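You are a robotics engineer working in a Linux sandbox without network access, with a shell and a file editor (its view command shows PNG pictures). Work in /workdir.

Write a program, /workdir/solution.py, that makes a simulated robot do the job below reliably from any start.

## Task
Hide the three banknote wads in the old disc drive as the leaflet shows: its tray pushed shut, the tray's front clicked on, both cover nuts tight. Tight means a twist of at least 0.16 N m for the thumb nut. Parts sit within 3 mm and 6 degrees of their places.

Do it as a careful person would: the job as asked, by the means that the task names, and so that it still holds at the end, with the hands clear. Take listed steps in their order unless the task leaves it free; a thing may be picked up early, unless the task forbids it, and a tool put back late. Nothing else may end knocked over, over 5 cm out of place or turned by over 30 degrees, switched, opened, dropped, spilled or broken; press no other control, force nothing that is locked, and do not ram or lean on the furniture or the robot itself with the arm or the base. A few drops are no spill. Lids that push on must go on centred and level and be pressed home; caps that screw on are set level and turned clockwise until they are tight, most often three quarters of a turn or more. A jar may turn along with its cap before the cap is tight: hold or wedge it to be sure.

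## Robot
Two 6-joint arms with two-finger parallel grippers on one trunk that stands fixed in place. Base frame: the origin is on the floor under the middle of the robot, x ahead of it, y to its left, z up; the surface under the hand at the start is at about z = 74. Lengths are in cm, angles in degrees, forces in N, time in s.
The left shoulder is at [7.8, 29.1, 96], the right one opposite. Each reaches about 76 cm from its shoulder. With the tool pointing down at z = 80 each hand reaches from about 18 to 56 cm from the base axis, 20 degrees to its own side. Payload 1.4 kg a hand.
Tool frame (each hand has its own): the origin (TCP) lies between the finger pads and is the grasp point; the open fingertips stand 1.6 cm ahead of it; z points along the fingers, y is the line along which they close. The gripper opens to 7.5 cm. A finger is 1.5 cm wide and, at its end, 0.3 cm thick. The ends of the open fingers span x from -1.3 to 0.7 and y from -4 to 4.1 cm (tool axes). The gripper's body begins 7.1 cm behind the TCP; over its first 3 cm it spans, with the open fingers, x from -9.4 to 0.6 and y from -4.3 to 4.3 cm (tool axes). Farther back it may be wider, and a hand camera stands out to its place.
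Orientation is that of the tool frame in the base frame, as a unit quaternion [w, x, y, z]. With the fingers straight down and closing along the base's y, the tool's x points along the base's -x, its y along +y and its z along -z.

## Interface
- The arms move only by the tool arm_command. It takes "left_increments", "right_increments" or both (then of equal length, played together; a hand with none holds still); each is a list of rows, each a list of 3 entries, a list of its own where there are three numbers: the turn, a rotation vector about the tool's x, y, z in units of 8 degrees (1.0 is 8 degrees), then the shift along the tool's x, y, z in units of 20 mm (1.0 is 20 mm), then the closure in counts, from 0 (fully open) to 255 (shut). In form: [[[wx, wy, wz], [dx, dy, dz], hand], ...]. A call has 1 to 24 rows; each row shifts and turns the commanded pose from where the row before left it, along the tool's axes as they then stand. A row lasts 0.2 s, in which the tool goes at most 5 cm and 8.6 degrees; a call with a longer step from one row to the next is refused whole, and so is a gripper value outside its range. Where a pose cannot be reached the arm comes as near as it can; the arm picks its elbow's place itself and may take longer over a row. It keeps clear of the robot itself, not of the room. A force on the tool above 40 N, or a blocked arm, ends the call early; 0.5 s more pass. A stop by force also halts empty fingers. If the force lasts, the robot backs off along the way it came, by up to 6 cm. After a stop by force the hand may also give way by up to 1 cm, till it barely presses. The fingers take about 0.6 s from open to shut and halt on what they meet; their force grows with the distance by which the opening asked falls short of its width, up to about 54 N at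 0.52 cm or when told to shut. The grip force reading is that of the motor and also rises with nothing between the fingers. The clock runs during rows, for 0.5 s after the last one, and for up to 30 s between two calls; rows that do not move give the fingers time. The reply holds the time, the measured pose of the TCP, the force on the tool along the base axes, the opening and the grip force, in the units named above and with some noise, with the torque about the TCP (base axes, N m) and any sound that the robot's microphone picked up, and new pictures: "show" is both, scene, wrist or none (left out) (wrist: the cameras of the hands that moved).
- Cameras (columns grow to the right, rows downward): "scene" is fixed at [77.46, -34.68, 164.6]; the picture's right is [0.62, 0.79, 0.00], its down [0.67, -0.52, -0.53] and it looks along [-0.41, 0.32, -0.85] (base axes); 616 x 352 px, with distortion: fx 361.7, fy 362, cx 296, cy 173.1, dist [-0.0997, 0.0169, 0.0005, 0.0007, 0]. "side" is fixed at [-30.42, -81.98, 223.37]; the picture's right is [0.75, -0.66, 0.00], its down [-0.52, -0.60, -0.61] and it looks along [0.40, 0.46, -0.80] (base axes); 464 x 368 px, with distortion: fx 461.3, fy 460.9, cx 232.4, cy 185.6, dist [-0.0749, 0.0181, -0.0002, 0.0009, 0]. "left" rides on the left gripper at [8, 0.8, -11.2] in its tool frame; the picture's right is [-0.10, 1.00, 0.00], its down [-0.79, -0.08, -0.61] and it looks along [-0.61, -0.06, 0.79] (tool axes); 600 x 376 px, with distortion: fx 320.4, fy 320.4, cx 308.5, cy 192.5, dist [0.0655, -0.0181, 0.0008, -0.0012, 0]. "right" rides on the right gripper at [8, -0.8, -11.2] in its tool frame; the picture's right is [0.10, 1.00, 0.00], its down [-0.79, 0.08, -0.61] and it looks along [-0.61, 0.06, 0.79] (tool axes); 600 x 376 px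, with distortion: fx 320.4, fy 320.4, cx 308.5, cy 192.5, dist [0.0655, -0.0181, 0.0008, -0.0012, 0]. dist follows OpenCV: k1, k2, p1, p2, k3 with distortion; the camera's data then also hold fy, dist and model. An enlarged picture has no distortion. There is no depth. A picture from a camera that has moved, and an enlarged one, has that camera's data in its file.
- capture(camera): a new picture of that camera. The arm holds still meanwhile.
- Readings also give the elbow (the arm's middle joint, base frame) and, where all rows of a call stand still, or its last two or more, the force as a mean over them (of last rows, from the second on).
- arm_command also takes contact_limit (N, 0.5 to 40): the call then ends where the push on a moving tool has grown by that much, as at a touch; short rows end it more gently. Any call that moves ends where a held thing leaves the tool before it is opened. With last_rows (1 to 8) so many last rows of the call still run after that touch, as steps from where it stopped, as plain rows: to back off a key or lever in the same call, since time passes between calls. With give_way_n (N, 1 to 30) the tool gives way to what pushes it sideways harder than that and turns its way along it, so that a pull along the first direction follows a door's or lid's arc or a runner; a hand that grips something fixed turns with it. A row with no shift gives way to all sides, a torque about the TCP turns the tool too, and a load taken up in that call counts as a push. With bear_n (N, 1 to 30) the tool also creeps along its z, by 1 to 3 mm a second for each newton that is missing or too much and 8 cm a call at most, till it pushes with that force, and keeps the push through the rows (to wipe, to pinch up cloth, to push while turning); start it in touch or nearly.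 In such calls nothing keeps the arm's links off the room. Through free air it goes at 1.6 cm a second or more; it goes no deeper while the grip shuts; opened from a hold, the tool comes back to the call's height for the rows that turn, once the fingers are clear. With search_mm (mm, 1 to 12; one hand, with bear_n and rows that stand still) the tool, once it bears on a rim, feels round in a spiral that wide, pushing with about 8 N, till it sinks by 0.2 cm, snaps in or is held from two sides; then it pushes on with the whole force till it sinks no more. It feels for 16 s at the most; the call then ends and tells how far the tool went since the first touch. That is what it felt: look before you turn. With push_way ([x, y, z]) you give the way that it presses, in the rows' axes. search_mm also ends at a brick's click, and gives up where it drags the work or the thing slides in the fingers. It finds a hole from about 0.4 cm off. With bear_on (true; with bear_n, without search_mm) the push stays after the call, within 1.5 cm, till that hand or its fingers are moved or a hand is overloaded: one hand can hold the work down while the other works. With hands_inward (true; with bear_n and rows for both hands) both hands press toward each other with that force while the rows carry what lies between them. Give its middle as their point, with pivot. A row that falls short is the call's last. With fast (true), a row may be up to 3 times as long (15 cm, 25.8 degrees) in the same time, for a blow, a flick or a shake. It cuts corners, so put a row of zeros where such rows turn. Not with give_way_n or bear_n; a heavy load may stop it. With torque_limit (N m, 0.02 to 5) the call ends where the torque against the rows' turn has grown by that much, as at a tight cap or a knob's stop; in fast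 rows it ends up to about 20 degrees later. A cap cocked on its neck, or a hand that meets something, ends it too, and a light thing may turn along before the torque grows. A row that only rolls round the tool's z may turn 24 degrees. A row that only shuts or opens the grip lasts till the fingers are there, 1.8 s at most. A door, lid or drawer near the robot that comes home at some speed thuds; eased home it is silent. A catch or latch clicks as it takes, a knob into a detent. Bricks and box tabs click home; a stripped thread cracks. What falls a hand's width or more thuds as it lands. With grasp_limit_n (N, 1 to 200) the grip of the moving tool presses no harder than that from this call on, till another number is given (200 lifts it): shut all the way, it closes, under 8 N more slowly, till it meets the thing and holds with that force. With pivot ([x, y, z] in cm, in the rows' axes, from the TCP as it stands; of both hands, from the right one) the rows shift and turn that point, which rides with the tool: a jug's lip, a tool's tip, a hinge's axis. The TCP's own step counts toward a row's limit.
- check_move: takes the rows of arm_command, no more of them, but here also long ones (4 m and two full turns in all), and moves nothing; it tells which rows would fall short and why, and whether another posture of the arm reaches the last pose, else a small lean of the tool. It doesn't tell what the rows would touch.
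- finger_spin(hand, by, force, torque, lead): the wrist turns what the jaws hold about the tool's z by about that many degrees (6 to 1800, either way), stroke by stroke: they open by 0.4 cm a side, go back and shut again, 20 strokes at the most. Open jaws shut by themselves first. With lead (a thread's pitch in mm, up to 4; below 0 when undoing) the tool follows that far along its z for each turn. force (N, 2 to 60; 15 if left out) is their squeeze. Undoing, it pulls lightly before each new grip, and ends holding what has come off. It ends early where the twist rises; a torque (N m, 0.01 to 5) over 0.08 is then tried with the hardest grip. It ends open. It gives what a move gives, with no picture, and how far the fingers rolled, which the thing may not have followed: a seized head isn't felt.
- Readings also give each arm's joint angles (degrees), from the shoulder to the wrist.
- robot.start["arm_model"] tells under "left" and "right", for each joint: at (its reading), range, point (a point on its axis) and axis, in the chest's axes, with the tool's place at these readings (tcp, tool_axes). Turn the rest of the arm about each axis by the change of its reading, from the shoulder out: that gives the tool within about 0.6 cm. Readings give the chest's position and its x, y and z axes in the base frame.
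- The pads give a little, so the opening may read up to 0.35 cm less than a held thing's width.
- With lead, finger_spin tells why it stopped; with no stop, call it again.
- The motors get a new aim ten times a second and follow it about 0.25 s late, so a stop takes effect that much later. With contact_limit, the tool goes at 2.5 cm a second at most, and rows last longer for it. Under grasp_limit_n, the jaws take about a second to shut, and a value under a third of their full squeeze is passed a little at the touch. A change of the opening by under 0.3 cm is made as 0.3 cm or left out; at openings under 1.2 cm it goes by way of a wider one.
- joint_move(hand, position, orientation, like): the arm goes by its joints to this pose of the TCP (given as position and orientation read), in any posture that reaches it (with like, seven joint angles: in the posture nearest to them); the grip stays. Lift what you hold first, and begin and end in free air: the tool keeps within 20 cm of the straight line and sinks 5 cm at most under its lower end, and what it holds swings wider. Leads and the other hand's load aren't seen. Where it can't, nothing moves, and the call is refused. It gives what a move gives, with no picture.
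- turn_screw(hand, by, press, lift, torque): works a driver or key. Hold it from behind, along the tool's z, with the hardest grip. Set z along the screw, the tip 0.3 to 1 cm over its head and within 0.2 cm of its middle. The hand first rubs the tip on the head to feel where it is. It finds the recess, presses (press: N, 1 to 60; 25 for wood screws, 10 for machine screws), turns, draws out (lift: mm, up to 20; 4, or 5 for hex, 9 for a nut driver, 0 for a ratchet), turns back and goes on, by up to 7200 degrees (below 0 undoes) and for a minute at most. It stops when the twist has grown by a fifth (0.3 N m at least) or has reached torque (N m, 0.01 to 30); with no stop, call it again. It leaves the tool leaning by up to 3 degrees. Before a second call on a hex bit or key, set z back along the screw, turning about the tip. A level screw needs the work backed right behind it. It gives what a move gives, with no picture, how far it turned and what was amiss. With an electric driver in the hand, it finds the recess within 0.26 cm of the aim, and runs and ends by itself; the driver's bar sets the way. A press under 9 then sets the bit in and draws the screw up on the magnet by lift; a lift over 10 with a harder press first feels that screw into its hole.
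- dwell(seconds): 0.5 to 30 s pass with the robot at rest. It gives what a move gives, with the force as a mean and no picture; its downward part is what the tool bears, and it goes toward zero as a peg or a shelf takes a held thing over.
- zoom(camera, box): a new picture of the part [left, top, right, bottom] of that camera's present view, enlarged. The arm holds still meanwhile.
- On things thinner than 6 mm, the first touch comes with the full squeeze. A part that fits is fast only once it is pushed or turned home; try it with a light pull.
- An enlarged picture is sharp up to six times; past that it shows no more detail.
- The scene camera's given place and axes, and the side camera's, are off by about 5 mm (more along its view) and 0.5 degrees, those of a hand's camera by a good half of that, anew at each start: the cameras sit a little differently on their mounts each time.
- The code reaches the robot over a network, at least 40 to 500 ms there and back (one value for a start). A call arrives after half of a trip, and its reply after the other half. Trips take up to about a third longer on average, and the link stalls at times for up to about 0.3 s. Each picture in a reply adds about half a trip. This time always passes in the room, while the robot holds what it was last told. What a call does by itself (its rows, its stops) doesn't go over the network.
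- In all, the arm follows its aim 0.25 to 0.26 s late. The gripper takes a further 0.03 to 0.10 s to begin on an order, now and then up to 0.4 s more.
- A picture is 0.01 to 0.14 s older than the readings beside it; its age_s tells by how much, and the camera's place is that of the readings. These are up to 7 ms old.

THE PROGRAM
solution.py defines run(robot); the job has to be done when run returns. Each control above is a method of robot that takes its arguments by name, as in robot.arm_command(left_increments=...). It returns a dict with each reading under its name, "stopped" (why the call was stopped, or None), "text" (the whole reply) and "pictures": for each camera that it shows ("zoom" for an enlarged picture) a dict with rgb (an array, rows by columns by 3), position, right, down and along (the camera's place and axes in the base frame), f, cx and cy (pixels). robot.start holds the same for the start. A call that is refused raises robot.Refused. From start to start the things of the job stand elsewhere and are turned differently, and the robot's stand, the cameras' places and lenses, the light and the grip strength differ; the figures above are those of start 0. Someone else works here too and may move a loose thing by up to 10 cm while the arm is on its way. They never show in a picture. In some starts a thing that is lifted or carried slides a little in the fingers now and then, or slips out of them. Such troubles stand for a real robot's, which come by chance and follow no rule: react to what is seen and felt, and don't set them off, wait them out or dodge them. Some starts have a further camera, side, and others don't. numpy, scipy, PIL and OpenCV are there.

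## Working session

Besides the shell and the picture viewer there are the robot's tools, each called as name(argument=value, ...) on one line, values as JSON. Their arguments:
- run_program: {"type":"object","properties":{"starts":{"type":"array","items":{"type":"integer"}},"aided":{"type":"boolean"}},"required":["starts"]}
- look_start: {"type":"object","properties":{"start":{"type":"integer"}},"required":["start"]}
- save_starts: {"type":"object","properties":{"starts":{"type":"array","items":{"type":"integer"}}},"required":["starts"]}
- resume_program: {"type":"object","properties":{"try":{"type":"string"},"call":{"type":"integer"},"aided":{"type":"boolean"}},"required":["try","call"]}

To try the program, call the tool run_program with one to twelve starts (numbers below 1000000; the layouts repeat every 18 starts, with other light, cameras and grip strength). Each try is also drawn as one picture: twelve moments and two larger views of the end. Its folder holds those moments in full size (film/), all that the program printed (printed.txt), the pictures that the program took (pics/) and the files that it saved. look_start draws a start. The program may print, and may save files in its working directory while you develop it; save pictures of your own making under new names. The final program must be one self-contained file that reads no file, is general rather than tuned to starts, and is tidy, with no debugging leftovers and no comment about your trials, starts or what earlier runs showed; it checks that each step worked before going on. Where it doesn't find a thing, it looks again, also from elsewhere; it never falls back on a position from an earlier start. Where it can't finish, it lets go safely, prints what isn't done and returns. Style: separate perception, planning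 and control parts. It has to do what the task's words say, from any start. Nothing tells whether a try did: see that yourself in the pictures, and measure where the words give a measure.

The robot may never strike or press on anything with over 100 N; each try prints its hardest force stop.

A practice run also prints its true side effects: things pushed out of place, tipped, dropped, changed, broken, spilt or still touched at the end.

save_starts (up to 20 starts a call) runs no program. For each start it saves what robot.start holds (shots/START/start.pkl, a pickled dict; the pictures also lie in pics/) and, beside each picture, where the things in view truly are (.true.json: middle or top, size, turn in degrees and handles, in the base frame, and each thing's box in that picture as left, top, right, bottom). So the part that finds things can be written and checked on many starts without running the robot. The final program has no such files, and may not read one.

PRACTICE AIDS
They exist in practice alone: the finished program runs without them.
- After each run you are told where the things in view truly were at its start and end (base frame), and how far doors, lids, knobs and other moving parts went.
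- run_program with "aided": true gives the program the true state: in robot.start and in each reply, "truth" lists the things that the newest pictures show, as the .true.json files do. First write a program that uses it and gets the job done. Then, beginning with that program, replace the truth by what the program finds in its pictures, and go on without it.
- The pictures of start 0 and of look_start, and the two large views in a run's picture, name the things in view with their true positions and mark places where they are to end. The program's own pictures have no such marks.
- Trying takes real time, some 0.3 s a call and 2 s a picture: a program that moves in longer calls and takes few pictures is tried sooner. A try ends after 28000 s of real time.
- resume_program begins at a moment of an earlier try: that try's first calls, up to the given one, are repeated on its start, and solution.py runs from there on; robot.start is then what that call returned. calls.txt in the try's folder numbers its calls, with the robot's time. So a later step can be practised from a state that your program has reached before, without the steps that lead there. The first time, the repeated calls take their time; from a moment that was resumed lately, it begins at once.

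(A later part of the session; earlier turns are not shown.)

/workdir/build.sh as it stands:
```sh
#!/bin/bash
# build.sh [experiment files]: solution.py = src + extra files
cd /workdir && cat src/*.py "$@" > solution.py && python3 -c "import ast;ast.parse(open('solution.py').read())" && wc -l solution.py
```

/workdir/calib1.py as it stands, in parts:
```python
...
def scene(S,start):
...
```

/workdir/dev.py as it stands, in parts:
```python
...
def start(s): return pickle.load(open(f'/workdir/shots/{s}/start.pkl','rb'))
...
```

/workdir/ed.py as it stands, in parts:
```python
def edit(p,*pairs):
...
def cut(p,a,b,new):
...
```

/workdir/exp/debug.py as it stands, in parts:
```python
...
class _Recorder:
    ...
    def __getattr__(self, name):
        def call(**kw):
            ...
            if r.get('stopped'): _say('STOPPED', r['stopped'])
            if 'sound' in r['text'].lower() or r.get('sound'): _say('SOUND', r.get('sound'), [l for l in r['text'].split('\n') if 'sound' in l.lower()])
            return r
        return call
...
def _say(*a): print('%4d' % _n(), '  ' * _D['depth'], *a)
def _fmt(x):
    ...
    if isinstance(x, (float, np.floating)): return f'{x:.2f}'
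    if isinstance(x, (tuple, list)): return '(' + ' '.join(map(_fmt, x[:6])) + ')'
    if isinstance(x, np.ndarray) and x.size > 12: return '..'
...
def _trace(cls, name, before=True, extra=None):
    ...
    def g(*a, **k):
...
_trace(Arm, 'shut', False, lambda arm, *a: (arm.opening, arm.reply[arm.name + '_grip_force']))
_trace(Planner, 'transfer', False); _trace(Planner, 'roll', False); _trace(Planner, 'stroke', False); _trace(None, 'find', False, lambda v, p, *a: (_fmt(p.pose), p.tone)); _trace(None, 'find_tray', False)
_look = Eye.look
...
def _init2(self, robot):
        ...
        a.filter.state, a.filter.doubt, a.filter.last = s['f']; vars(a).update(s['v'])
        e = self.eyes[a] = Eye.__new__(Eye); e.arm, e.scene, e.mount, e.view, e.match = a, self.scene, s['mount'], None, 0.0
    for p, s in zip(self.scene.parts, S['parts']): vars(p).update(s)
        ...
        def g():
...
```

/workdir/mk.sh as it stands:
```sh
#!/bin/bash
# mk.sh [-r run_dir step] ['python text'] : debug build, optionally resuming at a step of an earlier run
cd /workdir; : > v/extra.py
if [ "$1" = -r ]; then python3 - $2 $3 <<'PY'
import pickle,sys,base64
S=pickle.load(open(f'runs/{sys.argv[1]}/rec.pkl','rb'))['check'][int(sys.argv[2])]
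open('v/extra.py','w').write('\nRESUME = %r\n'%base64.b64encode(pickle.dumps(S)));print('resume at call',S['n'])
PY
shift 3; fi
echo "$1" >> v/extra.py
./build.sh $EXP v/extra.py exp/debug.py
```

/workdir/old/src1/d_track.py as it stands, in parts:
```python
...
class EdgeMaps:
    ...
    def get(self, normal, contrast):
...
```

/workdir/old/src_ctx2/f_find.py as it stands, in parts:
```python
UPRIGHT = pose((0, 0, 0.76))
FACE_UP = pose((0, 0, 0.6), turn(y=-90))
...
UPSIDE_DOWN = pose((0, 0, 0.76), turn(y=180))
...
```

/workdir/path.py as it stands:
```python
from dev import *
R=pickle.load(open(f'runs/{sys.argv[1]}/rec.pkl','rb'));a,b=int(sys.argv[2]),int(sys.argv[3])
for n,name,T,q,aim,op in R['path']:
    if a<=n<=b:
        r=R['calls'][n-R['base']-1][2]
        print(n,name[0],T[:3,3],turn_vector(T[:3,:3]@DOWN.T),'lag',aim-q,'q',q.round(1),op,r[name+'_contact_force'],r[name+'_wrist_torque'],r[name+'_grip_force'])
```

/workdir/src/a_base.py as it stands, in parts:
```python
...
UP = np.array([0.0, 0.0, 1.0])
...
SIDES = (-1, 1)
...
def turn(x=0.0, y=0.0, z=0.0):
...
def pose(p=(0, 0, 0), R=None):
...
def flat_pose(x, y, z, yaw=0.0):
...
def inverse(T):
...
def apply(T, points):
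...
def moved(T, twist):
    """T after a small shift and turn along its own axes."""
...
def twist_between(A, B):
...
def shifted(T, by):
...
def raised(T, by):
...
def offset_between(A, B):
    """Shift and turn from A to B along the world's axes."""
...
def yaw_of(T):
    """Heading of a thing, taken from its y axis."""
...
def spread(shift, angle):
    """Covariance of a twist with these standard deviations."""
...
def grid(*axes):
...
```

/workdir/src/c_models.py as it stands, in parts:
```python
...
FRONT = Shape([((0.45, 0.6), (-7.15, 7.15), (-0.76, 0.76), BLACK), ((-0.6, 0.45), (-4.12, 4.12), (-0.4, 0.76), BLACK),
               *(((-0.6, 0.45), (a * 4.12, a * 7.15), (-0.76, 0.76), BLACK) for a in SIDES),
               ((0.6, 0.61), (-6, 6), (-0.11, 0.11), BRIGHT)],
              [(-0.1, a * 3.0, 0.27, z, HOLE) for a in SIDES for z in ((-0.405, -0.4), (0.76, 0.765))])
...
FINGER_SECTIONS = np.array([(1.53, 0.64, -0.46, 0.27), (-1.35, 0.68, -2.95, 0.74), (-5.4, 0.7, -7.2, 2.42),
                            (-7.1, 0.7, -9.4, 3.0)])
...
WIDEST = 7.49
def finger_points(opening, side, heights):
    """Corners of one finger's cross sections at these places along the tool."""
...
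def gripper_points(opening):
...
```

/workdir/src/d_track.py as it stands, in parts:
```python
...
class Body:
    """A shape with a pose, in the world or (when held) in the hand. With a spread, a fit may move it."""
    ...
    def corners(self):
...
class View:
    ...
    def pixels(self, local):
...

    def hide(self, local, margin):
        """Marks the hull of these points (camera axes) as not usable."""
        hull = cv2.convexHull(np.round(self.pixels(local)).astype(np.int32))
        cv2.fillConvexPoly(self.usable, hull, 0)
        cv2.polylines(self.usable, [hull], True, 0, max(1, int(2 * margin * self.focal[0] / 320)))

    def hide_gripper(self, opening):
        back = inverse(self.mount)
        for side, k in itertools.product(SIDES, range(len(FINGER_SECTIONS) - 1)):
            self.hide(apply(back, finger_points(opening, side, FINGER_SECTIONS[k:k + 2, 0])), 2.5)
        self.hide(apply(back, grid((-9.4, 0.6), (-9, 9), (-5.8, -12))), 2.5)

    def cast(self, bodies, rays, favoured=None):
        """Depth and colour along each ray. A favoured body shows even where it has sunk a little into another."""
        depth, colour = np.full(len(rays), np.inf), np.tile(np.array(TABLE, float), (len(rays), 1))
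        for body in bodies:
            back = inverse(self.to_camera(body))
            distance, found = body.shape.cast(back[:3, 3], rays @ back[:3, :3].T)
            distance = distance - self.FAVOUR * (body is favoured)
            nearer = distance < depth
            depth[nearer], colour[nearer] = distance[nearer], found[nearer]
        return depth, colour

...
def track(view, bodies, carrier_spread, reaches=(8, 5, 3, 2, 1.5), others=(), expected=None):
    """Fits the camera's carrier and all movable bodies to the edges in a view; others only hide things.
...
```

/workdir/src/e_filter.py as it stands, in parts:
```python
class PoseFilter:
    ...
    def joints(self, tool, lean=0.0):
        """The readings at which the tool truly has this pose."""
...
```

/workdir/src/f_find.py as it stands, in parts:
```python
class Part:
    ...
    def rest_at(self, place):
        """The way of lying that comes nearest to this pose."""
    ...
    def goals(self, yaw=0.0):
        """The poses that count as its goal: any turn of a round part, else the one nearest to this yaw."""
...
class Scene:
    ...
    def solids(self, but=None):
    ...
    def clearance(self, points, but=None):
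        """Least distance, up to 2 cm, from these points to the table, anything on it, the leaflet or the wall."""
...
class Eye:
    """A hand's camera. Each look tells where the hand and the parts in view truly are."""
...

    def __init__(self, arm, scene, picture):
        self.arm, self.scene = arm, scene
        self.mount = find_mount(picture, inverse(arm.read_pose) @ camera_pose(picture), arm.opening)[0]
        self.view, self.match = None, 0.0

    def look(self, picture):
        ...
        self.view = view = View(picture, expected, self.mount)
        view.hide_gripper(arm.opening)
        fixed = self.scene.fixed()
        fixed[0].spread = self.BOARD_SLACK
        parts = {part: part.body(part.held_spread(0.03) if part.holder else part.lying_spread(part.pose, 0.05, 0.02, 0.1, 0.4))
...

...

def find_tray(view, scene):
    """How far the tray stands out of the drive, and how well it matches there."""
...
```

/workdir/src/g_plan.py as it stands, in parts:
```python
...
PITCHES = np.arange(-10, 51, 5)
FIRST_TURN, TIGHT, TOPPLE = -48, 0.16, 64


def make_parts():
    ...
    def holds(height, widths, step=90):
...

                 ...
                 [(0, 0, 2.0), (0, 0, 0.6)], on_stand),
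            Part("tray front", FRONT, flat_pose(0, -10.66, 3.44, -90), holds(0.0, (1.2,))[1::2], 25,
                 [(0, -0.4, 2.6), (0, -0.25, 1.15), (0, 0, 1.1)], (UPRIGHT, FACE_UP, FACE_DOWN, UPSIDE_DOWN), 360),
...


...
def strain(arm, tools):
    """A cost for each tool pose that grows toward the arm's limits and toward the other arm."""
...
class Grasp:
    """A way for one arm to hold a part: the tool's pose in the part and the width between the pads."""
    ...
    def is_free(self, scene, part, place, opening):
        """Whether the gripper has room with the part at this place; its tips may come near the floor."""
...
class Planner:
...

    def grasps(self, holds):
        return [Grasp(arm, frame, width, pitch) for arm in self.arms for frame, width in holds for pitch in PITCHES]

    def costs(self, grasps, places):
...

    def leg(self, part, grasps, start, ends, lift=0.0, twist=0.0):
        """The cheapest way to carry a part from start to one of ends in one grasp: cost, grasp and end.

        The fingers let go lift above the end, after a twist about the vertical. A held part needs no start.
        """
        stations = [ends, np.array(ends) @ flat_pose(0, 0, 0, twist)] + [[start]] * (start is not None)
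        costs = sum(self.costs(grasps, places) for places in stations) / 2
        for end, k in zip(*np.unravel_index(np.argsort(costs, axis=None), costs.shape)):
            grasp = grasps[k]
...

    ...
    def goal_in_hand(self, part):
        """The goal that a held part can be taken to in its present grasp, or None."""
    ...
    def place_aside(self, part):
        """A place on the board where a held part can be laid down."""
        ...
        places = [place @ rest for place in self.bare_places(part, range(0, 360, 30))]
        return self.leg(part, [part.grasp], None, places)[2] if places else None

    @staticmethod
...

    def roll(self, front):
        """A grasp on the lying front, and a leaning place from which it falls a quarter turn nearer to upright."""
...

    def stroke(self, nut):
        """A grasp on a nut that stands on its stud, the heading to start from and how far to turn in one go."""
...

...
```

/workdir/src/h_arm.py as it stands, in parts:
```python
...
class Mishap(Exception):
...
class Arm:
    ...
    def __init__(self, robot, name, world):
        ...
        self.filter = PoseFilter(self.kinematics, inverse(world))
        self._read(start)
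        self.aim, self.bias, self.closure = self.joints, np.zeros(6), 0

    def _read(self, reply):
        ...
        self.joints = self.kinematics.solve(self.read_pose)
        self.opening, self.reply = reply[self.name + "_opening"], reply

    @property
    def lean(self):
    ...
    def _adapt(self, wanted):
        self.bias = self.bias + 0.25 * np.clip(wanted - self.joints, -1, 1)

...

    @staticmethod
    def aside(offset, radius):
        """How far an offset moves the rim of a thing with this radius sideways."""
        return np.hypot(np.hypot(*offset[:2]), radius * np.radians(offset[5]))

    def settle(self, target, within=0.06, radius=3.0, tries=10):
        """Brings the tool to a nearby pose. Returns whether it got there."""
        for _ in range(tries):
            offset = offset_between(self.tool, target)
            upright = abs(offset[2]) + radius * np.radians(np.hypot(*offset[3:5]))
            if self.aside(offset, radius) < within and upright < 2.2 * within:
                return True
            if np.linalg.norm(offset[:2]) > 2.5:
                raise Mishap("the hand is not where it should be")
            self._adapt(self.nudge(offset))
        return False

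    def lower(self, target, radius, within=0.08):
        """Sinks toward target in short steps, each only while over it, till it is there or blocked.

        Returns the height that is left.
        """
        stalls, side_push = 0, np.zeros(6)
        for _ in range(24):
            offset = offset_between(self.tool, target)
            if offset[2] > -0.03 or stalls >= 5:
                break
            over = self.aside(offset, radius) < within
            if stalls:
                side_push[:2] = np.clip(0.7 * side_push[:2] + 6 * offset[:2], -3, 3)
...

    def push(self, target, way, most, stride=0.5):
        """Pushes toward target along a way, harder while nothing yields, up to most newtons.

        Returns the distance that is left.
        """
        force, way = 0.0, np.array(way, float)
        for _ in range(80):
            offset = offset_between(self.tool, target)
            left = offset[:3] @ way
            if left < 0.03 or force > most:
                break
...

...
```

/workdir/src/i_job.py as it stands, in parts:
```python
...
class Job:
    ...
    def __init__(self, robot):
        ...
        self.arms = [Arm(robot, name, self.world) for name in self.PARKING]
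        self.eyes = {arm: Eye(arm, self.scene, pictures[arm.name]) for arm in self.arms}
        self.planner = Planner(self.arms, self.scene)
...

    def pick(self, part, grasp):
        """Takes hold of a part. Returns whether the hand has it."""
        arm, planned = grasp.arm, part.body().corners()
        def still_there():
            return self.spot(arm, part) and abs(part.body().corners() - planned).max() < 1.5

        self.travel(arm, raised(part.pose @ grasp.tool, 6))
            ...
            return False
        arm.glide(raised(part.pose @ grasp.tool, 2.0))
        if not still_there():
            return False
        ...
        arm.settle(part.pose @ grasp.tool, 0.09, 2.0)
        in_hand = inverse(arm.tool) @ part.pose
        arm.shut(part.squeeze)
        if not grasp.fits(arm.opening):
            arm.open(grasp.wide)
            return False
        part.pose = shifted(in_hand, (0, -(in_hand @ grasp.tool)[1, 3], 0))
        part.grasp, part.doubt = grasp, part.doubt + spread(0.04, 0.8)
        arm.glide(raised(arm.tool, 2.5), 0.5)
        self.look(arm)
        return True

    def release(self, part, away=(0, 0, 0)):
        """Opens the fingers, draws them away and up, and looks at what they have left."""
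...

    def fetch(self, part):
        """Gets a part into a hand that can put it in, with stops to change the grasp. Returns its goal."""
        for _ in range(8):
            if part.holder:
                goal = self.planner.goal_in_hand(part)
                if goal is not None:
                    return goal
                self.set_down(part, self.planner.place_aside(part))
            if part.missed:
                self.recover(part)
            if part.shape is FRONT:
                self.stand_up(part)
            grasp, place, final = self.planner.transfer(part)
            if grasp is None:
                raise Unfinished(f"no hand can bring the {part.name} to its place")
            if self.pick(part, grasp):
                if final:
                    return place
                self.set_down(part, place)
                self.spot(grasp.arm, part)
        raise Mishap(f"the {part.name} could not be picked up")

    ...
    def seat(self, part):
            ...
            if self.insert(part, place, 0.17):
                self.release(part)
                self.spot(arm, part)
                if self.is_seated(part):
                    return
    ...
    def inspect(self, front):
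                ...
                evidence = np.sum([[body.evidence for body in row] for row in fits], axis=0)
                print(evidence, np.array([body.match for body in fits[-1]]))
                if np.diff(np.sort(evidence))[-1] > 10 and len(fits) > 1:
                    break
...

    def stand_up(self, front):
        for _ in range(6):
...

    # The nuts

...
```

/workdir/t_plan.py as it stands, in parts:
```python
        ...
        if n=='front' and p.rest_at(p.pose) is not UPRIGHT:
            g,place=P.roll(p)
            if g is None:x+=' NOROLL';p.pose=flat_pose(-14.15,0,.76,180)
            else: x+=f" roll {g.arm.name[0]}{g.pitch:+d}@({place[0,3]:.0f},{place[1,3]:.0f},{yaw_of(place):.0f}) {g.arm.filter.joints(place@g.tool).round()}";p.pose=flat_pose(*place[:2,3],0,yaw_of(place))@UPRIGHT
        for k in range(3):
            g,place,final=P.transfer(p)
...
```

```bash
cd /workdir; python3 path.py 017_start12 128 162 | cut -c1-210; python3 - <<'EOF'
import pickle
R=pickle.load(open('/workdir/runs/017_start12/rec.pkl','rb'))
print(repr(R['calls'][155][2]['heard']))
EOF
sed -n 77,84p runs/017_start12/printed.txt | cut -c1-260
```

```text
128 r [  0.04 -10.72   5.61] [0.41 2.44 0.26] lag [ 0.05  0.59  0.23  0.2  -0.35 -0.51] q [15.8 47.6 78.5 57.5 88.4 18.5] 1.12 [-0.4, 0.2, 0.8] [-0.01, -0.01, 0.02] 22.2
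129 r [  0.05 -10.72   5.61] [0.42 2.44 0.26] lag [ 0.04  0.58  0.28  0.13 -0.34 -0.54] q [15.7 47.6 78.4 57.6 88.4 18.5] 1.12 [0.4, 0.2, 0.7] [-0.03, -0.01, -0.03] 22.6
130 r [  0.05 -10.73   5.61] [0.42 2.44 0.25] lag [ 0.05  0.58  0.27  0.16 -0.34 -0.54] q [15.7 47.6 78.4 57.6 88.4 18.5] 1.12 [-0.1, -0.5, 0.8] [-0.02, -0.01, -0.02] 22.2
131 r [  0.05 -10.73   5.61] [0.41 2.44 0.25] lag [ 0.06  0.58  0.27  0.16 -0.34 -0.54] q [15.7 47.6 78.4 57.6 88.4 18.5] 1.12 [-1.1, -0.1, 0.7] [-0.02, 0.01, -0.04] 22.3
133 r [  0.09 -10.73   5.39] [0.39 2.13 0.32] lag [ 0.02  0.97 -0.02  0.63 -0.44 -0.48] q [15.7 47.6 78.9 56.8 88.5 18.5] 1.12 [1.4, -0.3, 0.5] [-0.03, 0.02, -0.04] 22.1
134 r [  0.09 -10.68   5.39] [0.5  2.14 0.4 ] lag [-0.03 -0.05  0.14 -0.21 -0.04 -0.16] q [15.8 47.6 78.9 56.8 88.5 18.5] 1.12 [-0.3, -0.5, -0.4] [0.02, -0.01, 0.02] 22.7
135 r [  0.16 -10.75   5.44] [0.48 2.18 0.38] lag [ 0.05 -0.17  0.49 -0.44 -0.05 -0.08] q [15.7 47.7 78.6 57.  88.5 18.4] 2.04 [0.9, 0.0, 0.3] [0.02, 0.0, -0.05] 0.1
136 r [  0.32 -10.69   8.49] [0.65 1.78 0.25] lag [-0.02 -0.79 -0.47  0.33  0.05 -0.26] q [15.6 45.1 75.8 62.  88.5 18.5] 2.04 [0.0, 0.1, -0.7] [0.03, -0.03, 0.0] 0.1
138 r [ -0.04 -10.72   8.13] [ 0.13  0.32 -0.21] lag [ 0.32 -1.06  0.82 -0.67  0.47  0.11] q [16.1 43.2 79.6 58.6 89.5 19.4] 2.04 [1.7, -0.2, -0.3] [-0.02, 0.02, -0.01] 0.0
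139 r [ -0.05 -10.72   8.14] [ 0.13  0.32 -0.2 ] lag [ 0.32 -1.05  0.83 -0.69  0.47  0.11] q [16.1 43.2 79.6 58.6 89.5 19.4] 0.0 [1.3, -0.2, -0.5] [0.0, 0.0, 0.06] 41.1
141 r [  0.   -10.6    6.95] [ 0.03 -0.27  0.1 ] lag [ 0.21  1.12  0.59 -0.49  0.32 -0.23] q [16.3 43.9 81.3 55.8 89.7 19.3] 0.0 [-2.1, -1.6, 0.7] [0.07, 0.01, -0.01] 40.6
142 r [  0.1  -10.65   6.6 ] [ 0.09 -0.25 -0.16] lag [-0.01  0.71  0.05 -0.08  0.09 -0.23] q [16.1 44.3 81.3 55.4 89.5 19.4] 0.0 [0.6, -0.5, -0.1] [-0.01, 0.01, 0.02] 41.1
143 r [ -0.14 -10.7    6.33] [-0.21  0.53  0.33] lag [ 0.01  0.55  0.47 -0.55 -0.04 -0.17] q [16.2 44.9 81.2 55.7 89.6 19. ] 0.0 [-2.3, 0.3, 0.2] [0.01, -0.02, 0.01] 40.7
144 r [ -0.04 -10.73   6.19] [-0.04  0.41  0.03] lag [ 0.05  0.82  0.43 -0.73  0.11  0.24] q [16.  45.  81.2 55.4 89.5 19.2] 0.0 [-0.4, 0.2, -0.3] [0.01, -0.02, 0.01] 41.1
145 r [ -0.17 -10.64   5.93] [-0.1   0.66  0.25] lag [ 0.07  0.8   0.33 -0.7   0.24  0.2 ] q [16.2 45.3 81.4 55.2 89.5 19.2] 0.0 [-1.5, -1.0, 0.9] [-0.01, 0.06, -0.01] 41.0
146 r [ -0.14 -10.66   5.91] [-0.16  0.69 -0.06] lag [-0.07  0.86  0.69 -1.19  0.41  0.05] q [16.1 45.4 81.3 55.2 89.6 19.4] 0.0 [0.9, -0.2, 2.2] [0.0, 0.0, 0.03] 41.0
147 r [ -0.11 -10.78   5.88] [-0.15  0.69 -0.2 ] lag [ 0.07  1.17  0.7  -1.13  0.45 -0.37] q [16.  45.4 81.3 55.2 89.6 19.3] 0.0 [-0.5, -0.2, 2.5] [0.02, 0.01, -0.04] 41.3
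148 r [ -0.15 -10.63   5.88] [-0.18  0.68 -0.  ] lag [ 0.13  1.42  0.89 -1.29  0.36 -0.43] q [16.3 45.4 81.3 55.2 89.6 19.4] 0.0 [0.7, 0.1, 4.7] [-0.03, -0.03, -0.02] 40.9
149 r [ -0.12 -10.82   5.84] [-0.15  0.69 -0.08] lag [ 0.11  1.76  0.95 -1.23  0.62 -0.28] q [16.  45.4 81.4 55.1 89.6 19.2] 0.0 [-0.9, 0.8, 3.9] [0.02, -0.03, 0.04] 41.2
150 r [ -0.18 -10.65   5.86] [-0.14  0.69  0.18] lag [ 0.17  2.09  1.15 -1.48  0.53  0.04] q [16.3 45.4 81.5 55.1 89.6 19.2] 0.0 [0.6, -0.2, 6.5] [0.01, -0.04, 0.03] 40.5
151 r [ -0.16 -10.75   5.85] [-0.26  0.69  0.02] lag [ 0.02  2.45  1.34 -1.56  0.81  0.09] q [16.1 45.4 81.5 55.1 89.7 19.3] 0.0 [-0.6, 1.1, 7.3] [-0.05, 0.0, 0.02] 40.6
152 r [ -0.23 -10.62   5.84] [-0.26  0.81  0.27] lag [-0.05  2.81  1.63 -1.81  0.6   0.04] q [16.3 45.5 81.4 55.2 89.7 19.3] 0.0 [0.2, -0.6, 7.8] [0.0, -0.08, -0.01] 40.6
153 r [ -0.18 -10.77   5.8 ] [-0.37  0.81 -0.04] lag [-0.12  3.2   1.99 -1.9   0.96  0.06] q [16.  45.5 81.4 55.2 89.8 19.4] 0.0 [0.3, 0.7, 10.2] [0.01, -0.05, 0.05] 41.3
154 r [ -0.26 -10.69   5.79] [-0.37  0.93 -0.02] lag [-0.02  3.74  2.11 -2.09  0.64 -0.26] q [16.2 45.5 81.4 55.3 89.8 19.4] 0.0 [-0.5, -0.9, 11.0] [-0.02, -0.05, 0.0] 40.4
155 r [ -0.23 -10.77   5.75] [-0.48  0.93 -0.16] lag [-0.07  4.14  2.53 -2.3   0.94 -0.52] q [16.1 45.6 81.4 55.3 89.9 19.4] 0.0 [1.5, -0.1, 13.2] [0.04, -0.04, 0.01] 40.5
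156 r [ -0.21 -10.73   5.65] [-0.37  0.7   0.19] lag [-0.04  4.77  2.5  -1.98  0.83 -0.38] q [16.2 45.5 81.7 54.8 89.8 19.2] 0.0 [2.7, 1.5, 15.3] [-0.04, -0.02, -0.04] 41.4
157 r [ -0.23 -10.73   5.62] [-0.48  0.82  0.06] lag [-0.11  5.17  2.88 -2.49  0.92 -0.  ] q [16.2 45.7 81.6 54.9 89.9 19.4] 0.0 [0.9, 0.0, 17.2] [-0.02, -0.05, 0.04] 40.4
158 r [ -0.2  -10.9    5.59] [-0.49  0.82 -0.14] lag [ 0.02  5.92  3.11 -2.53  1.04 -0.16] q [16.  45.6 81.7 54.8 89.9 19.3] 0.0 [0.8, 0.4, 19.7] [0.02, -0.1, 0.01] 40.5
159 r [ -0.27 -10.74   5.58] [-0.48  0.93  0.02] lag [ 0.15  6.55  3.69 -3.01  1.21 -0.2 ] q [16.3 45.7 81.6 54.9 89.9 19.4] 0.0 [2.2, -1.5, 22.3] [0.01, -0.08, 0.0] 41.4
160 r [ -0.45 -10.78   5.48] [-0.59  1.16  0.11] lag [-0.07  7.47  3.73 -3.09  1.59 -0.24] q [16.2 45.6 82.  54.8 89.9 19.3] 0.0 [1.7, -0.4, 25.8] [0.03, -0.14, 0.02] 40.5
161 r [ -0.19 -10.63   5.81] [-0.18  0.67  0.09] lag [-0.01  0.23  0.61 -0.32  0.34 -0.22] q [16.2 45.4 81.5 55.  89.6 19.3] 0.0 [3.0, 1.1, 2.3] [-0.06, -0.05, 0.03] 41.0
162 r [ -0.01 -10.57   9.95] [-0.04  0.51  0.08] lag [ 0.04 -0.98  0.11 -0.05  0.06 -0.2 ] q [16.2 42.3 76.9 62.5 89.4 19.3] 0.0 [-0.7, -1.0, -0.7] [0.04, -0.02, 0.02] 40.3
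'snap'
 132    look right 0.80 [ 0.03  0.02 -0.01 -0.01 -0.05  0.07] card:0.38/33 front*:0.80/27[0.15 -10.64 3.93 y-90.1 t0.3]
 133    push [-0.06 -10.73 5.37 y0.4 t177.3] [-0. -0. -1.] 10 0.15 -> 0.03 (1) [-0.16 -0.   -0.03  0.05  0.52  0.08]
 133    release tray front
 137    look right 0.79 [-0.03  0.03 -0.03 -0.02  0.04  0.12] card:0.50/67 front:0.81/25[0.01 -10.69 3.66 y-90.2 t0.4] cover:0.18/1
 140    look right 0.80 [ 0.02 -0.03  0.01 -0.09 -0.05 -0.02] card:0.48/69 front:0.91/24[0.00 -10.69 3.66 y-90.1 t0.4]
 142    settle [0.00 -10.66 6.73 y-0.0 t180.0] 0.10 1 -> True (2) [-0.09 -0.02  0.13 -0.08  0.24  0.14]
 160    push [0.00 -10.66 4.73 y-0.0 t180.0] [-0. -0. -1.] 26 0.20 -> 0.75 (18) [ 0.45  0.12 -0.75  0.59 -1.16 -0.11]
 164    look right 0.81 [ 0.01 -0.05 -0.   -0.08 -0.   -0.08] card:0.53/79 front:0.92/45[-0.04 -10.68 3.59 y-90.2 t0.2] cover:0.41/4
```

```bash
cd /workdir; python3 - <<'EOF'
from ed import *
# perception
cut('src/d_track.py','    def hide(self, local, margin):','    def cast(self, bodies, rays, favoured','''    def hide(self, local, margin):
        """Marks the hull of these points (camera axes) as not usable."""
        local = local[local[:, 2] > 0.3]
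        if len(local) > 2:
            hull = cv2.convexHull(np.round(self.pixels(local)).astype(np.int32))
            cv2.fillConvexPoly(self.usable, hull, 0)
            cv2.polylines(self.usable, [hull], True, 0, max(1, int(2 * margin * self.focal[0] / 320)))

    def hide_fingers(self, to_camera, opening, margin):
        for side, k in itertools.product(SIDES, range(len(FINGER_SECTIONS) - 1)):
            self.hide(apply(to_camera, finger_points(opening, side, FINGER_SECTIONS[k:k + 2, 0])), margin)

    def hide_gripper(self, opening):
        self.hide_fingers(inverse(self.mount), opening, 2.5)
        self.hide(apply(inverse(self.mount), grid((-9.4, 0.6), (-9, 9), (-5.8, -12))), 2.5)

    def hide_other_hand(self, tool, opening):
        self.hide_fingers(inverse(self.camera) @ tool, opening, 8)
        self.hide(apply(inverse(self.camera) @ tool, grid(np.linspace(-9.4, 0.6, 5), (-5, 0, 5), np.linspace(-6, -30, 7))), 8)

''')
edit('src/f_find.py',("""    def __init__(self, arm, scene, picture):
        self.arm, self.scene = arm, scene
""","""    def __init__(self, arm, other, scene, picture):
        self.arm, self.other, self.scene = arm, other, scene
"""),("""        view.hide_gripper(arm.opening)
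""","""        view.hide_gripper(arm.opening)
        view.hide_other_hand(self.other.tool, self.other.opening)
"""),
("""def find_tray(view, scene):""","""def find_in_air(view, part, scene, place):
    \"\"\"Where a view shows a part that the other hand holds out at about this place.\"\"\"
    fits = [Body(part.shape, moved(place, np.r_[aside, 0, 0, 0, 0, 0]), spread(0.35, 2)) for aside in (-0.4, 0, 0.4)]
    for body in fits:
        track(view, [body], spread(1e-3, 1e-3), (10, 7, 5, 3, 2), scene.solids(), [view.carrier, place])
    best = max(fits, key=lambda body: body.evidence)
    print("AIR", twist_between(place, best.pose), best.match, best.seen)
    return best.pose if best.match > 0.5 else place


def find_tray(view, scene):"""))
# planning
edit('src/g_plan.py',("FIRST_TURN, TIGHT, TOPPLE = -48, 0.16, 64\n\n","""FIRST_TURN, TIGHT = -48, 0.16


def front_holds(rest, places):
    \"\"\"Holds from above on the tray front as it lies in this way, at these places along it.\"\"\"
    width, _, height = np.ptp(apply(rest, FRONT.corners), axis=0)
    return [(inverse(rest) @ flat_pose(0, y, height - 0.76, yaw), width) for y in places for yaw in (90, 270)]

"""),("holds(0.0, (1.2,))[1::2], 25","front_holds(UPRIGHT, (0,)), 25"),
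("""    def grasps(self, holds):
        return [Grasp(arm, frame, width, pitch) for arm in self.arms for frame, width in holds for pitch in PITCHES]
""","""    def grasps(self, holds, pitches=PITCHES):
        return [Grasp(arm, frame, width, pitch) for arm in self.arms for frame, width in holds for pitch in pitches]
"""),
("ends, lift=0.0, twist=0.0):","ends, lift=0.0, twist=0.0, onward=0.0):"),
("""A held part needs no start.
""","""A held part needs no start.
        onward is what each end costs afterwards.
"""),
("for places in stations) / 2\n","for places in stations) / 2 + np.reshape(onward, (-1, 1))\n"),
("""        return self.leg(part, [part.grasp], None, places)[2] if places else None
""","""        if not places:
            return None
        grasps = self.grasps(part.holds)
        onward = (self.costs(grasps, places) / 2 + self.costs(grasps, part.goals()).min(0)).min(1)
        return self.leg(part, [part.grasp], None, places, onward=np.minimum(onward, 8))[2]
"""))
cut('src/g_plan.py','    def roll(self, front):','    def stroke(self','''    def turn_over(self, front):
        """How to give the lying front a quarter turn: two hands' grasps, and its place in the air as it changes hands."""
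        def costs(grasps):
            tools = in_base[:, None] @ np.array([grasp.tool for grasp in grasps])
            outward = -tools[..., 1, 2] * [np.sign(grasp.arm.kinematics.points[0, 1]) for grasp in grasps]
            return np.where((outward > 0.35) & (tools[..., 2, 2] < -0.45), self.costs(grasps, places), np.inf)

        rest, pitches = front.rest_at(front.pose), np.arange(-10, 31, 10)
        gives = [grasp for grasp in self.grasps(front_holds(rest, (-5.3, 5.3)), pitches)
                 if grasp.is_free(self.scene, front, front.pose, grasp.wide)]
        takes = self.grasps(front_holds(FACE_UP if rest is UPSIDE_DOWN else UPRIGHT, (0,)), pitches)
        in_base = np.array([flat_pose(x, y, 87, yaw) @ pose(R=turn(y=tilt) @ rest[:3, :3]) for x, y, yaw, tilt
                            in grid((28, 34, 40), (-6, 0, 6), np.arange(0, 360, 15), (-52, -38, 38, 52))])
        places = self.arms[0].filter.base @ in_base
        if gives:
            totals = (costs(gives) + self.costs(gives, [front.pose]))[:, :, None] + costs(takes)[:, None]
            for row, k, m in zip(*np.unravel_index(np.argsort(totals, axis=None)[:3000], totals.shape)):
                if np.isfinite(totals[row, k, m]) and self.can_meet(gives[k], takes[m], places[row]):
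                    return gives[k], takes[m], places[row]
        return None, None, None

    def can_meet(self, *grasps_and_place):
        """Whether two hands have room to come at a part in this place, and to draw back from it."""
        *grasps, place = grasps_and_place
        first, second = (apply(place @ grasp.tool, gripper_points(grasp.wide + 1)) for grasp in grasps)
        return (grasps[0].arm is not grasps[1].arm and np.linalg.norm(first[:, None] - second, axis=2).min() > 2
                and all(strain(grasp.arm, place @ grasp.tool @ pose((0, 0, -10))) < 4 for grasp in grasps)
                and self.scene.clearance(np.vstack([first, second])) > 1.9)

''')
edit('src/g_plan.py',("""    def can_meet(self, *grasps_and_place):
        \"\"\"Whether two hands have room to come at a part in this place, and to draw back from it.\"\"\"
        *grasps, place = grasps_and_place
""","""    def can_meet(self, grasps, place):
        \"\"\"Whether two hands have room to come at a part in this place, and to draw back from it.\"\"\"
"""),("self.can_meet(gives[k], takes[m], places[row])","self.can_meet((gives[k], takes[m]), places[row])"))
# control
edit('src/h_arm.py',("        self._read(start)\n","        self.snapped = False\n        self._read(start)\n"),
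("""        self.opening, self.reply = reply[self.name + "_opening"], reply
""","""        self.opening, self.reply = reply[self.name + "_opening"], reply
        self.snapped |= "snap" in str(reply.get("heard"))
"""),
("self.bias = self.bias + 0.25 * np.clip(wanted - self.joints, -1, 1)","self.bias = np.clip(self.bias + 0.25 * np.clip(wanted - self.joints, -1, 1), -2, 2)"),
("""        for _ in range(24):
            offset = offset_between(self.tool, target)
            if offset[2] > -0.03 or stalls >= 5:
                break
            over = self.aside(offset, radius) < within
""","""        for count in range(24):
            offset = offset_between(self.tool, target)
            if offset[2] > -0.03 or stalls >= 5:
                break
            over = self.aside(offset, radius) < within * 1.04 ** count
"""),
("""up to most newtons.

        Returns the distance that is left.
        \"\"\"
        force, way = 0.0, np.array(way, float)
""","""up to most newtons or a snap.

        Returns the distance that is left.
        \"\"\"
        force, way, snapped = 0.0, np.array(way, float), self.snapped
"""),("if left < 0.03 or force > most:","if left < 0.03 or force > most or self.snapped != snapped:"))
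cut('src/h_arm.py','    def settle(self','    def lower(self','''    def settle(self, target, within=0.06, radius=3.0, tries=10):
        """Brings the tool to a nearby pose, as closely as it can in so many tries."""
        bias = self.bias
        for count in range(11):
            offset = offset_between(self.tool, target)
            upright = abs(offset[2]) + radius * np.radians(np.hypot(*offset[3:5]))
            if self.aside(offset, radius) < within and upright < 2.2 * within:
                return
            if count >= tries and np.linalg.norm(offset[:3]) < 0.45:
                return
            if np.linalg.norm(offset[:2]) > 2.5:
                break
            self._adapt(self.nudge(offset))
        self.bias = bias
        self.relax()
        raise Mishap("the hand does not get where it should be")

''')
# job
edit('src/i_job.py',("{arm: Eye(arm, self.scene, pictures[arm.name]) for arm in self.arms}","{arm: Eye(arm, other, self.scene, pictures[arm.name]) for arm, other in (self.arms, self.arms[::-1])}"),
("""            return self.spot(arm, part) and abs(part.body().corners() - planned).max() < 1.5
""","""            shift = abs(part.body().corners() - planned).max() if self.spot(arm, part) else np.inf
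            return shift < 0.4 or (shift < 1.5 and grasp.is_free(self.scene, part, part.pose, grasp.wide))
"""),
("""        arm.glide(raised(part.pose @ grasp.tool, 2.0))
""","""        if not grasp.is_free(self.scene, part, raised(part.pose, 1), WIDEST):
            arm.open(grasp.wide)
        arm.glide(raised(part.pose @ grasp.tool, 2.0))
"""),
("""        in_hand = inverse(arm.tool) @ part.pose
        arm.shut(part.squeeze)
        if not grasp.fits(arm.opening):
            arm.open(grasp.wide)
            return False
        part.pose = shifted(in_hand, (0, -(in_hand @ grasp.tool)[1, 3], 0))
        part.grasp, part.doubt = grasp, part.doubt + spread(0.04, 0.8)
        arm.glide(raised(arm.tool, 2.5), 0.5)
""","""        if not self.grip(part, grasp, part.pose):
            return False
        arm.glide(raised(arm.tool, 2.5), 0.5)
"""),
("""    def pick(self, part, grasp):
""","""    @staticmethod
    def grip(part, grasp, place):
        \"\"\"Shuts the fingers on a part that is at this place. Returns whether they have it.\"\"\"
        arm = grasp.arm
        in_hand = inverse(arm.tool) @ place
        arm.shut(part.squeeze)
        if not grasp.fits(arm.opening):
            arm.open(grasp.wide)
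            return False
        part.pose = shifted(in_hand, (0, -(in_hand @ grasp.tool)[1, 3], 0))
        part.grasp, part.doubt = grasp, part.doubt + spread(0.04, 0.8)
        return True

    def pick(self, part, grasp):
"""),
("                print(evidence, np.array([body.match for body in fits[-1]]))\n",""),
("""            if part.holder:
                goal = self.planner.goal_in_hand(part)
                if goal is not None:
                    return goal
                self.set_down(part, self.planner.place_aside(part))
            if part.missed:
                self.recover(part)
            if part.shape is FRONT:
                self.stand_up(part)
""","""            if part.holder:
                goal = self.planner.goal_in_hand(part)
                if goal is not None:
                    return goal
                self.set_down(part, self.planner.place_aside(part))
            if part.missed:
                self.recover(part)
            if part.shape is FRONT and not self.is_upright(part):
                self.turn_over(part)
                continue
"""),
("""            if self.pick(part, grasp):
                if final:
                    return place
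                self.set_down(part, place)
                self.spot(grasp.arm, part)
""","""            if self.pick(part, grasp):
                if final:
                    return place
                self.set_down(part, place)
"""),
("""    @staticmethod
    def is_seated(part):
        if part.holder or part.missed or not part.seen:
            return False
        return abs(part.body().corners() - apply(part.goals(yaw_of(part.pose))[0], part.shape.corners)).max() < 0.28
""","""    @staticmethod
    def is_seated(part, within=0.28):
        if part.holder or part.missed or not part.seen:
            return False
        return abs(part.body().corners() - apply(part.goals(yaw_of(part.pose))[0], part.shape.corners)).max() < within
"""),
("""                self.release(part)
                self.spot(arm, part)
                if self.is_seated(part):""","""                self.release(part)
                self.spot(arm, part)
                if self.is_seated(part):"""))
cut('src/i_job.py','    def release(self','    def fetch(self','''    def release(self, part):
        """Opens the fingers and draws them up."""
        arm = part.holder
        arm.relax()
        arm.open(part.grasp.loose)
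        part.pose, part.grasp, part.doubt = arm.tool @ part.pose, None, spread(0.15, 1.5)
        arm.glide(raised(arm.tool, 3), 0.5)

    def set_down(self, part, place):
        """Lays a held part on the board."""
        arm = part.holder
        if place is None:
            raise Unfinished(f"there is no place to lay the {part.name} down")
        self.travel(arm, raised(place, 2) @ inverse(part.pose))
        self.look(arm)
        arm.settle(raised(place, 0.8) @ inverse(part.pose), 0.15, part.radius, 3)
        arm.lower(raised(place, -0.15) @ inverse(part.pose), 0, 0.5)
        self.release(part)
        self.spot(arm, part)

''')
cut('src/i_job.py','    def stand_up(self','    # The nuts','''    def is_upright(self, front):
        if not front.inspected:
            self.inspect(front)
        return front.rest_at(front.pose) is UPRIGHT

    def turn_over(self, front):
        """Picks the lying front up and passes it to the other hand, which holds it a quarter turn further round."""
        give, take, place = self.planner.turn_over(front)
        if give is None:
            raise Unfinished("the hands cannot stand the tray front up")
        if not self.pick(front, give):
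            return
        self.travel(give.arm, place @ inverse(front.pose))
        self.look(give.arm)
        place, arm = give.arm.tool @ front.pose, take.arm
        self.travel(arm, place @ take.tool @ pose((0, 0, -10)), alone=False)
        try:
            arm.open(take.wide + 1)
            for back in (5, 2.2):
                self.look(arm)
                arm.glide(place @ take.tool @ pose((0, 0, -back)))
                place = find_in_air(self.look(arm), front, self.scene, place)
            arm.glide(place @ take.tool, 0.5)
            arm.settle(place @ take.tool, 0.12, 2, 4)
            front.doubt = spread(0.2, 1.5)
            self.grip(front, take, place)
        finally:
            spare = give if front.grasp is take else take
            spare.arm.open(spare.wide + 1)
            spare.arm.glide(spare.arm.tool @ pose((0, 0, -10)), 0.7)
            self.park(spare.arm)
        self.look(front.holder)

    def set_on_pins(self, front):
        place, arm = self.fetch(front), front.holder
        self.line_up(front, place, front.approach)
        arm.snapped = False
        arm.lower(raised(place, 0.25) @ inverse(front.pose), 3)
        self.look(arm)
        arm.push(raised(place, 0.25) @ inverse(front.pose), -UP, 6, 0.15)
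        self.release(front)
        self.spot(arm, front)

    def press_home(self, front):
        top = raised(pose(front.goal[:3, 3]), 0.76)
        grasp = self.planner.poke([top], (0,))
        arm = grasp.arm
        self.travel(arm, raised(top, 2.5) @ grasp.tool)
        arm.open(0)
        self.look(arm)
        arm.settle(raised(top, 1.0) @ grasp.tool, 0.1, 1)
        arm.push(raised(top, -1) @ grasp.tool, -UP, 33, 0.2)
        arm.relax()
        arm.glide(raised(arm.tool, 4))
        arm.open(WIDEST)
        front.doubt = spread(0.3, 2)
        self.spot(arm, front)

    def click_on(self, front):
        for _ in range(6):
            if not self.is_seated(front, 0.45):
                self.set_on_pins(front)
            elif any(arm.snapped for arm in self.arms):
                return
            else:
                self.press_home(front)
        raise Unfinished("the tray front does not click on")

''')
edit('exp/debug.py',("_trace(Planner, 'roll', False)","_trace(Planner, 'turn_over', False); _trace(Planner, 'place_aside', False)"),
("""            if 'sound' in r['text'].lower() or r.get('sound'): _say('SOUND', r.get('sound'), [l for l in r['text'].split('\\n') if 'sound' in l.lower()])""","""            if r.get('heard'): _say('SOUND', r.get('heard'))"""),
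("e.arm, e.scene, e.mount, e.view, e.match = a, self.scene,","e.other = self.arms[a is self.arms[0]]; e.arm, e.scene, e.mount, e.view, e.match = a, self.scene,"),
("    if isinstance(x, (tuple, list)): return '(' + ' '.join(map(_fmt, x[:6])) + ')'","    if isinstance(x, (tuple, list)): return '(' + ' '.join(map(_fmt, x[:6 if len(x) < 9 else 1])) + ')'"))
edit('t_plan.py',("""            g,place=P.roll(p)
            if g is None:x+=' NOROLL';p.pose=flat_pose(-14.15,0,.76,180)
            else: x+=f" roll {g.arm.name[0]}{g.pitch:+d}@({place[0,3]:.0f},{place[1,3]:.0f},{yaw_of(place):.0f}) {g.arm.filter.joints(place@g.tool).round()}";p.pose=flat_pose(*place[:2,3],0,yaw_of(place))@UPRIGHT
""","""            t1=time.time();g,g2,place=P.turn_over(p)
            if g is None:x+=' NOROLL';p.pose=flat_pose(-14.15,0,.76,180)
            else:
                x+=f"\\n   over {time.time()-t1:.1f}s {g.arm.name[0]}{g.pitch:+d} y{g.frame[1,3]} {g.arm.filter.joints(p.pose@g.tool).round()} {g.arm.filter.joints(place@g.tool).round()} -> {g2.pitch:+d} {g2.arm.filter.joints(place@g2.tool).round()} @{place[:3,3]+O} z{(place@g.tool)[:3,2]} {(place@g2.tool)[:3,2]}"
                p.grasp=g2;p.pose=inverse(g2.tool);gl=P.goal_in_hand(p);st=P.place_aside(p);p.grasp=None;p.pose=st
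                x+=f" direct={gl is not None} aside({st[0,3]:.0f},{st[1,3]:.0f},{yaw_of(st):.0f})\\n  "
"""))
EOF
./build.sh; OMP_NUM_THREADS=1 python3 t_plan.py 0 1 6 7 10 14
```

```text
2027 solution.py
0 [43.3  3. ] 4 lrlr green l+10h-0e139/63 | green l+0h-0e129/65 | card r+0h-60e85/62 | slim r+10h-0e136/65 | front views llll
   over 1.5s l+0 y-5.3 [ 54.  47.  89.  44.  90. -23.] [ 20.  30. 106.  38.  38.   8.] -> +0 [  61.    8.  133.    3.   81. -101.] @[28.  6. 87.] z[-0.2  -0.76 -0.62] [ 0.16  0.59 -0.79] direct=True aside(-15,-3,-0)
   r+0h-0e95/68 | cover l+0h-90e98/60 | nut r+20h90e136/57 Sl+0h80/150 | nut l+5h-60e63/63 Sl+5h80/150
1 [38.3 -7. ] 4 lrlr green r+5h-0e58/101 | green l+5h-0e145/63 | card r+0h-30e91/93 | slim r+0h-0e133/91 | front views rlrl
   over 1.2s r+0 y5.3 [ 75.  20. 136.  24.  90. -85.] [ 20.  30. 106.  37.  38.   8.] -> +0 [  61.    7.  133.    3.   81. -101.] @[28. -6. 87.] z[-0.2   0.76 -0.62] [ 0.16 -0.59 -0.79] direct=False aside(-13,-1,-0)
   r+0h-0e120/101 | cover l+10h-90e109/57 | nut r+0h60e145/73 Sr+0h160/150 | nut r+5h150e145/61 Sl+10h70/150
6 [48.3  3. ] 3 lrlr green l+20h-0e139/61 | green l+10h-0e131/62 | card r+20h30e89/61 | slim r+15h-0e129/53 | front views lrlr
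   over 1.1s l+0 y5.3 [ 60.  39. 103.  38.  90. -80.] [  60.   11.  129.    3.   81. -102.] -> +0 [ 17.  31. 104.  42.  38.   4.] @[34. -6. 87.] z[ 0.16 -0.59 -0.79] [-0.2   0.76 -0.62] direct=False aside(3,-21,180)
   r+10h-0e72/65 | cover l+15h-90e82/58 | nut l+20h-0e56/104 Sl+0h80/150 | nut l+15h-0e62/58 Sl+20h50/140
7 [43.3 -2. ] 4 lrlr green l+15h-0e140/52 | green l+5h-0e135/60 | card r+0h-30e76/65 | slim r+0h-0e124/62 | front views lrlr
   over 1.3s l+0 y-5.3 [  71.   35.  110.   35.   90. -105.] [ 20.  30. 106.  38.  38.   8.] -> +0 [  61.    8.  133.    3.   81. -101.] @[28.  6. 87.] z[-0.2  -0.76 -0.62] [ 0.16  0.59 -0.79] direct=True aside(-15,-3,-0)
   r+0h-0e108/77 | cover l+10h-90e97/57 | nut r+10h60e140/59 Sl+0h70/150 | nut l+15h-30e61/71 Sl+10h50/150
10 [53.3 -7. ] 6 lrlr green r+25h90e48/63 | green l+0h-90e97/91@(-13,17) r+20h-0e60/56 | card r+20h-0e66/64 | slim r+15h-0e112/58 | front views rrlr
   over 1.3s r+10 y-5.3 [ 29.  35. 109.  28.  84. -36.] [ 15.  23. 116.  25.  39.  12.] -> +0 [34. 32. 96. 21. 66. 56.] @[40. -6. 87.] z[-0.03  0.79 -0.61] [ 0.16 -0.59 -0.79] direct=False aside(-15,21,-0)
   r+20h-0e48/80 | cover l+45h-90e62/44 | nut r+20h60e118/60 Sl+20h30/130 | nut r+40h60e117/53 Sl+40h10/80
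14 [53.3  3. ] 3 lrlr green l+0h90e96/114@(-13,17) l+30h-0e116/59 | green l+20h-0e126/60 | card r+30h30e85/63 | slim r+25h-0e128/51 | front views lllr
   over 1.3s l+0 y-5.3 [ 47.  57.  68.  54.  90. -50.] [ 20.  30. 106.  38.  38.   8.] -> +0 [  61.    8.  133.    3.   81. -101.] @[28.  6. 87.] z[-0.2  -0.76 -0.62] [ 0.16  0.59 -0.79] direct=False aside(-15,-3,-0)
   r+20h-0e94/63 | cover l-10h90e57/48 | nut r+35h60e120/60 Sl+5h80/150 | nut l+25h-0e70/56 Sl+35h30/100
```

```bash
cd /workdir; ./mk.sh 'SKIP=(1,2,3,5);LAST=6'
```

```text
2127 solution.py
```

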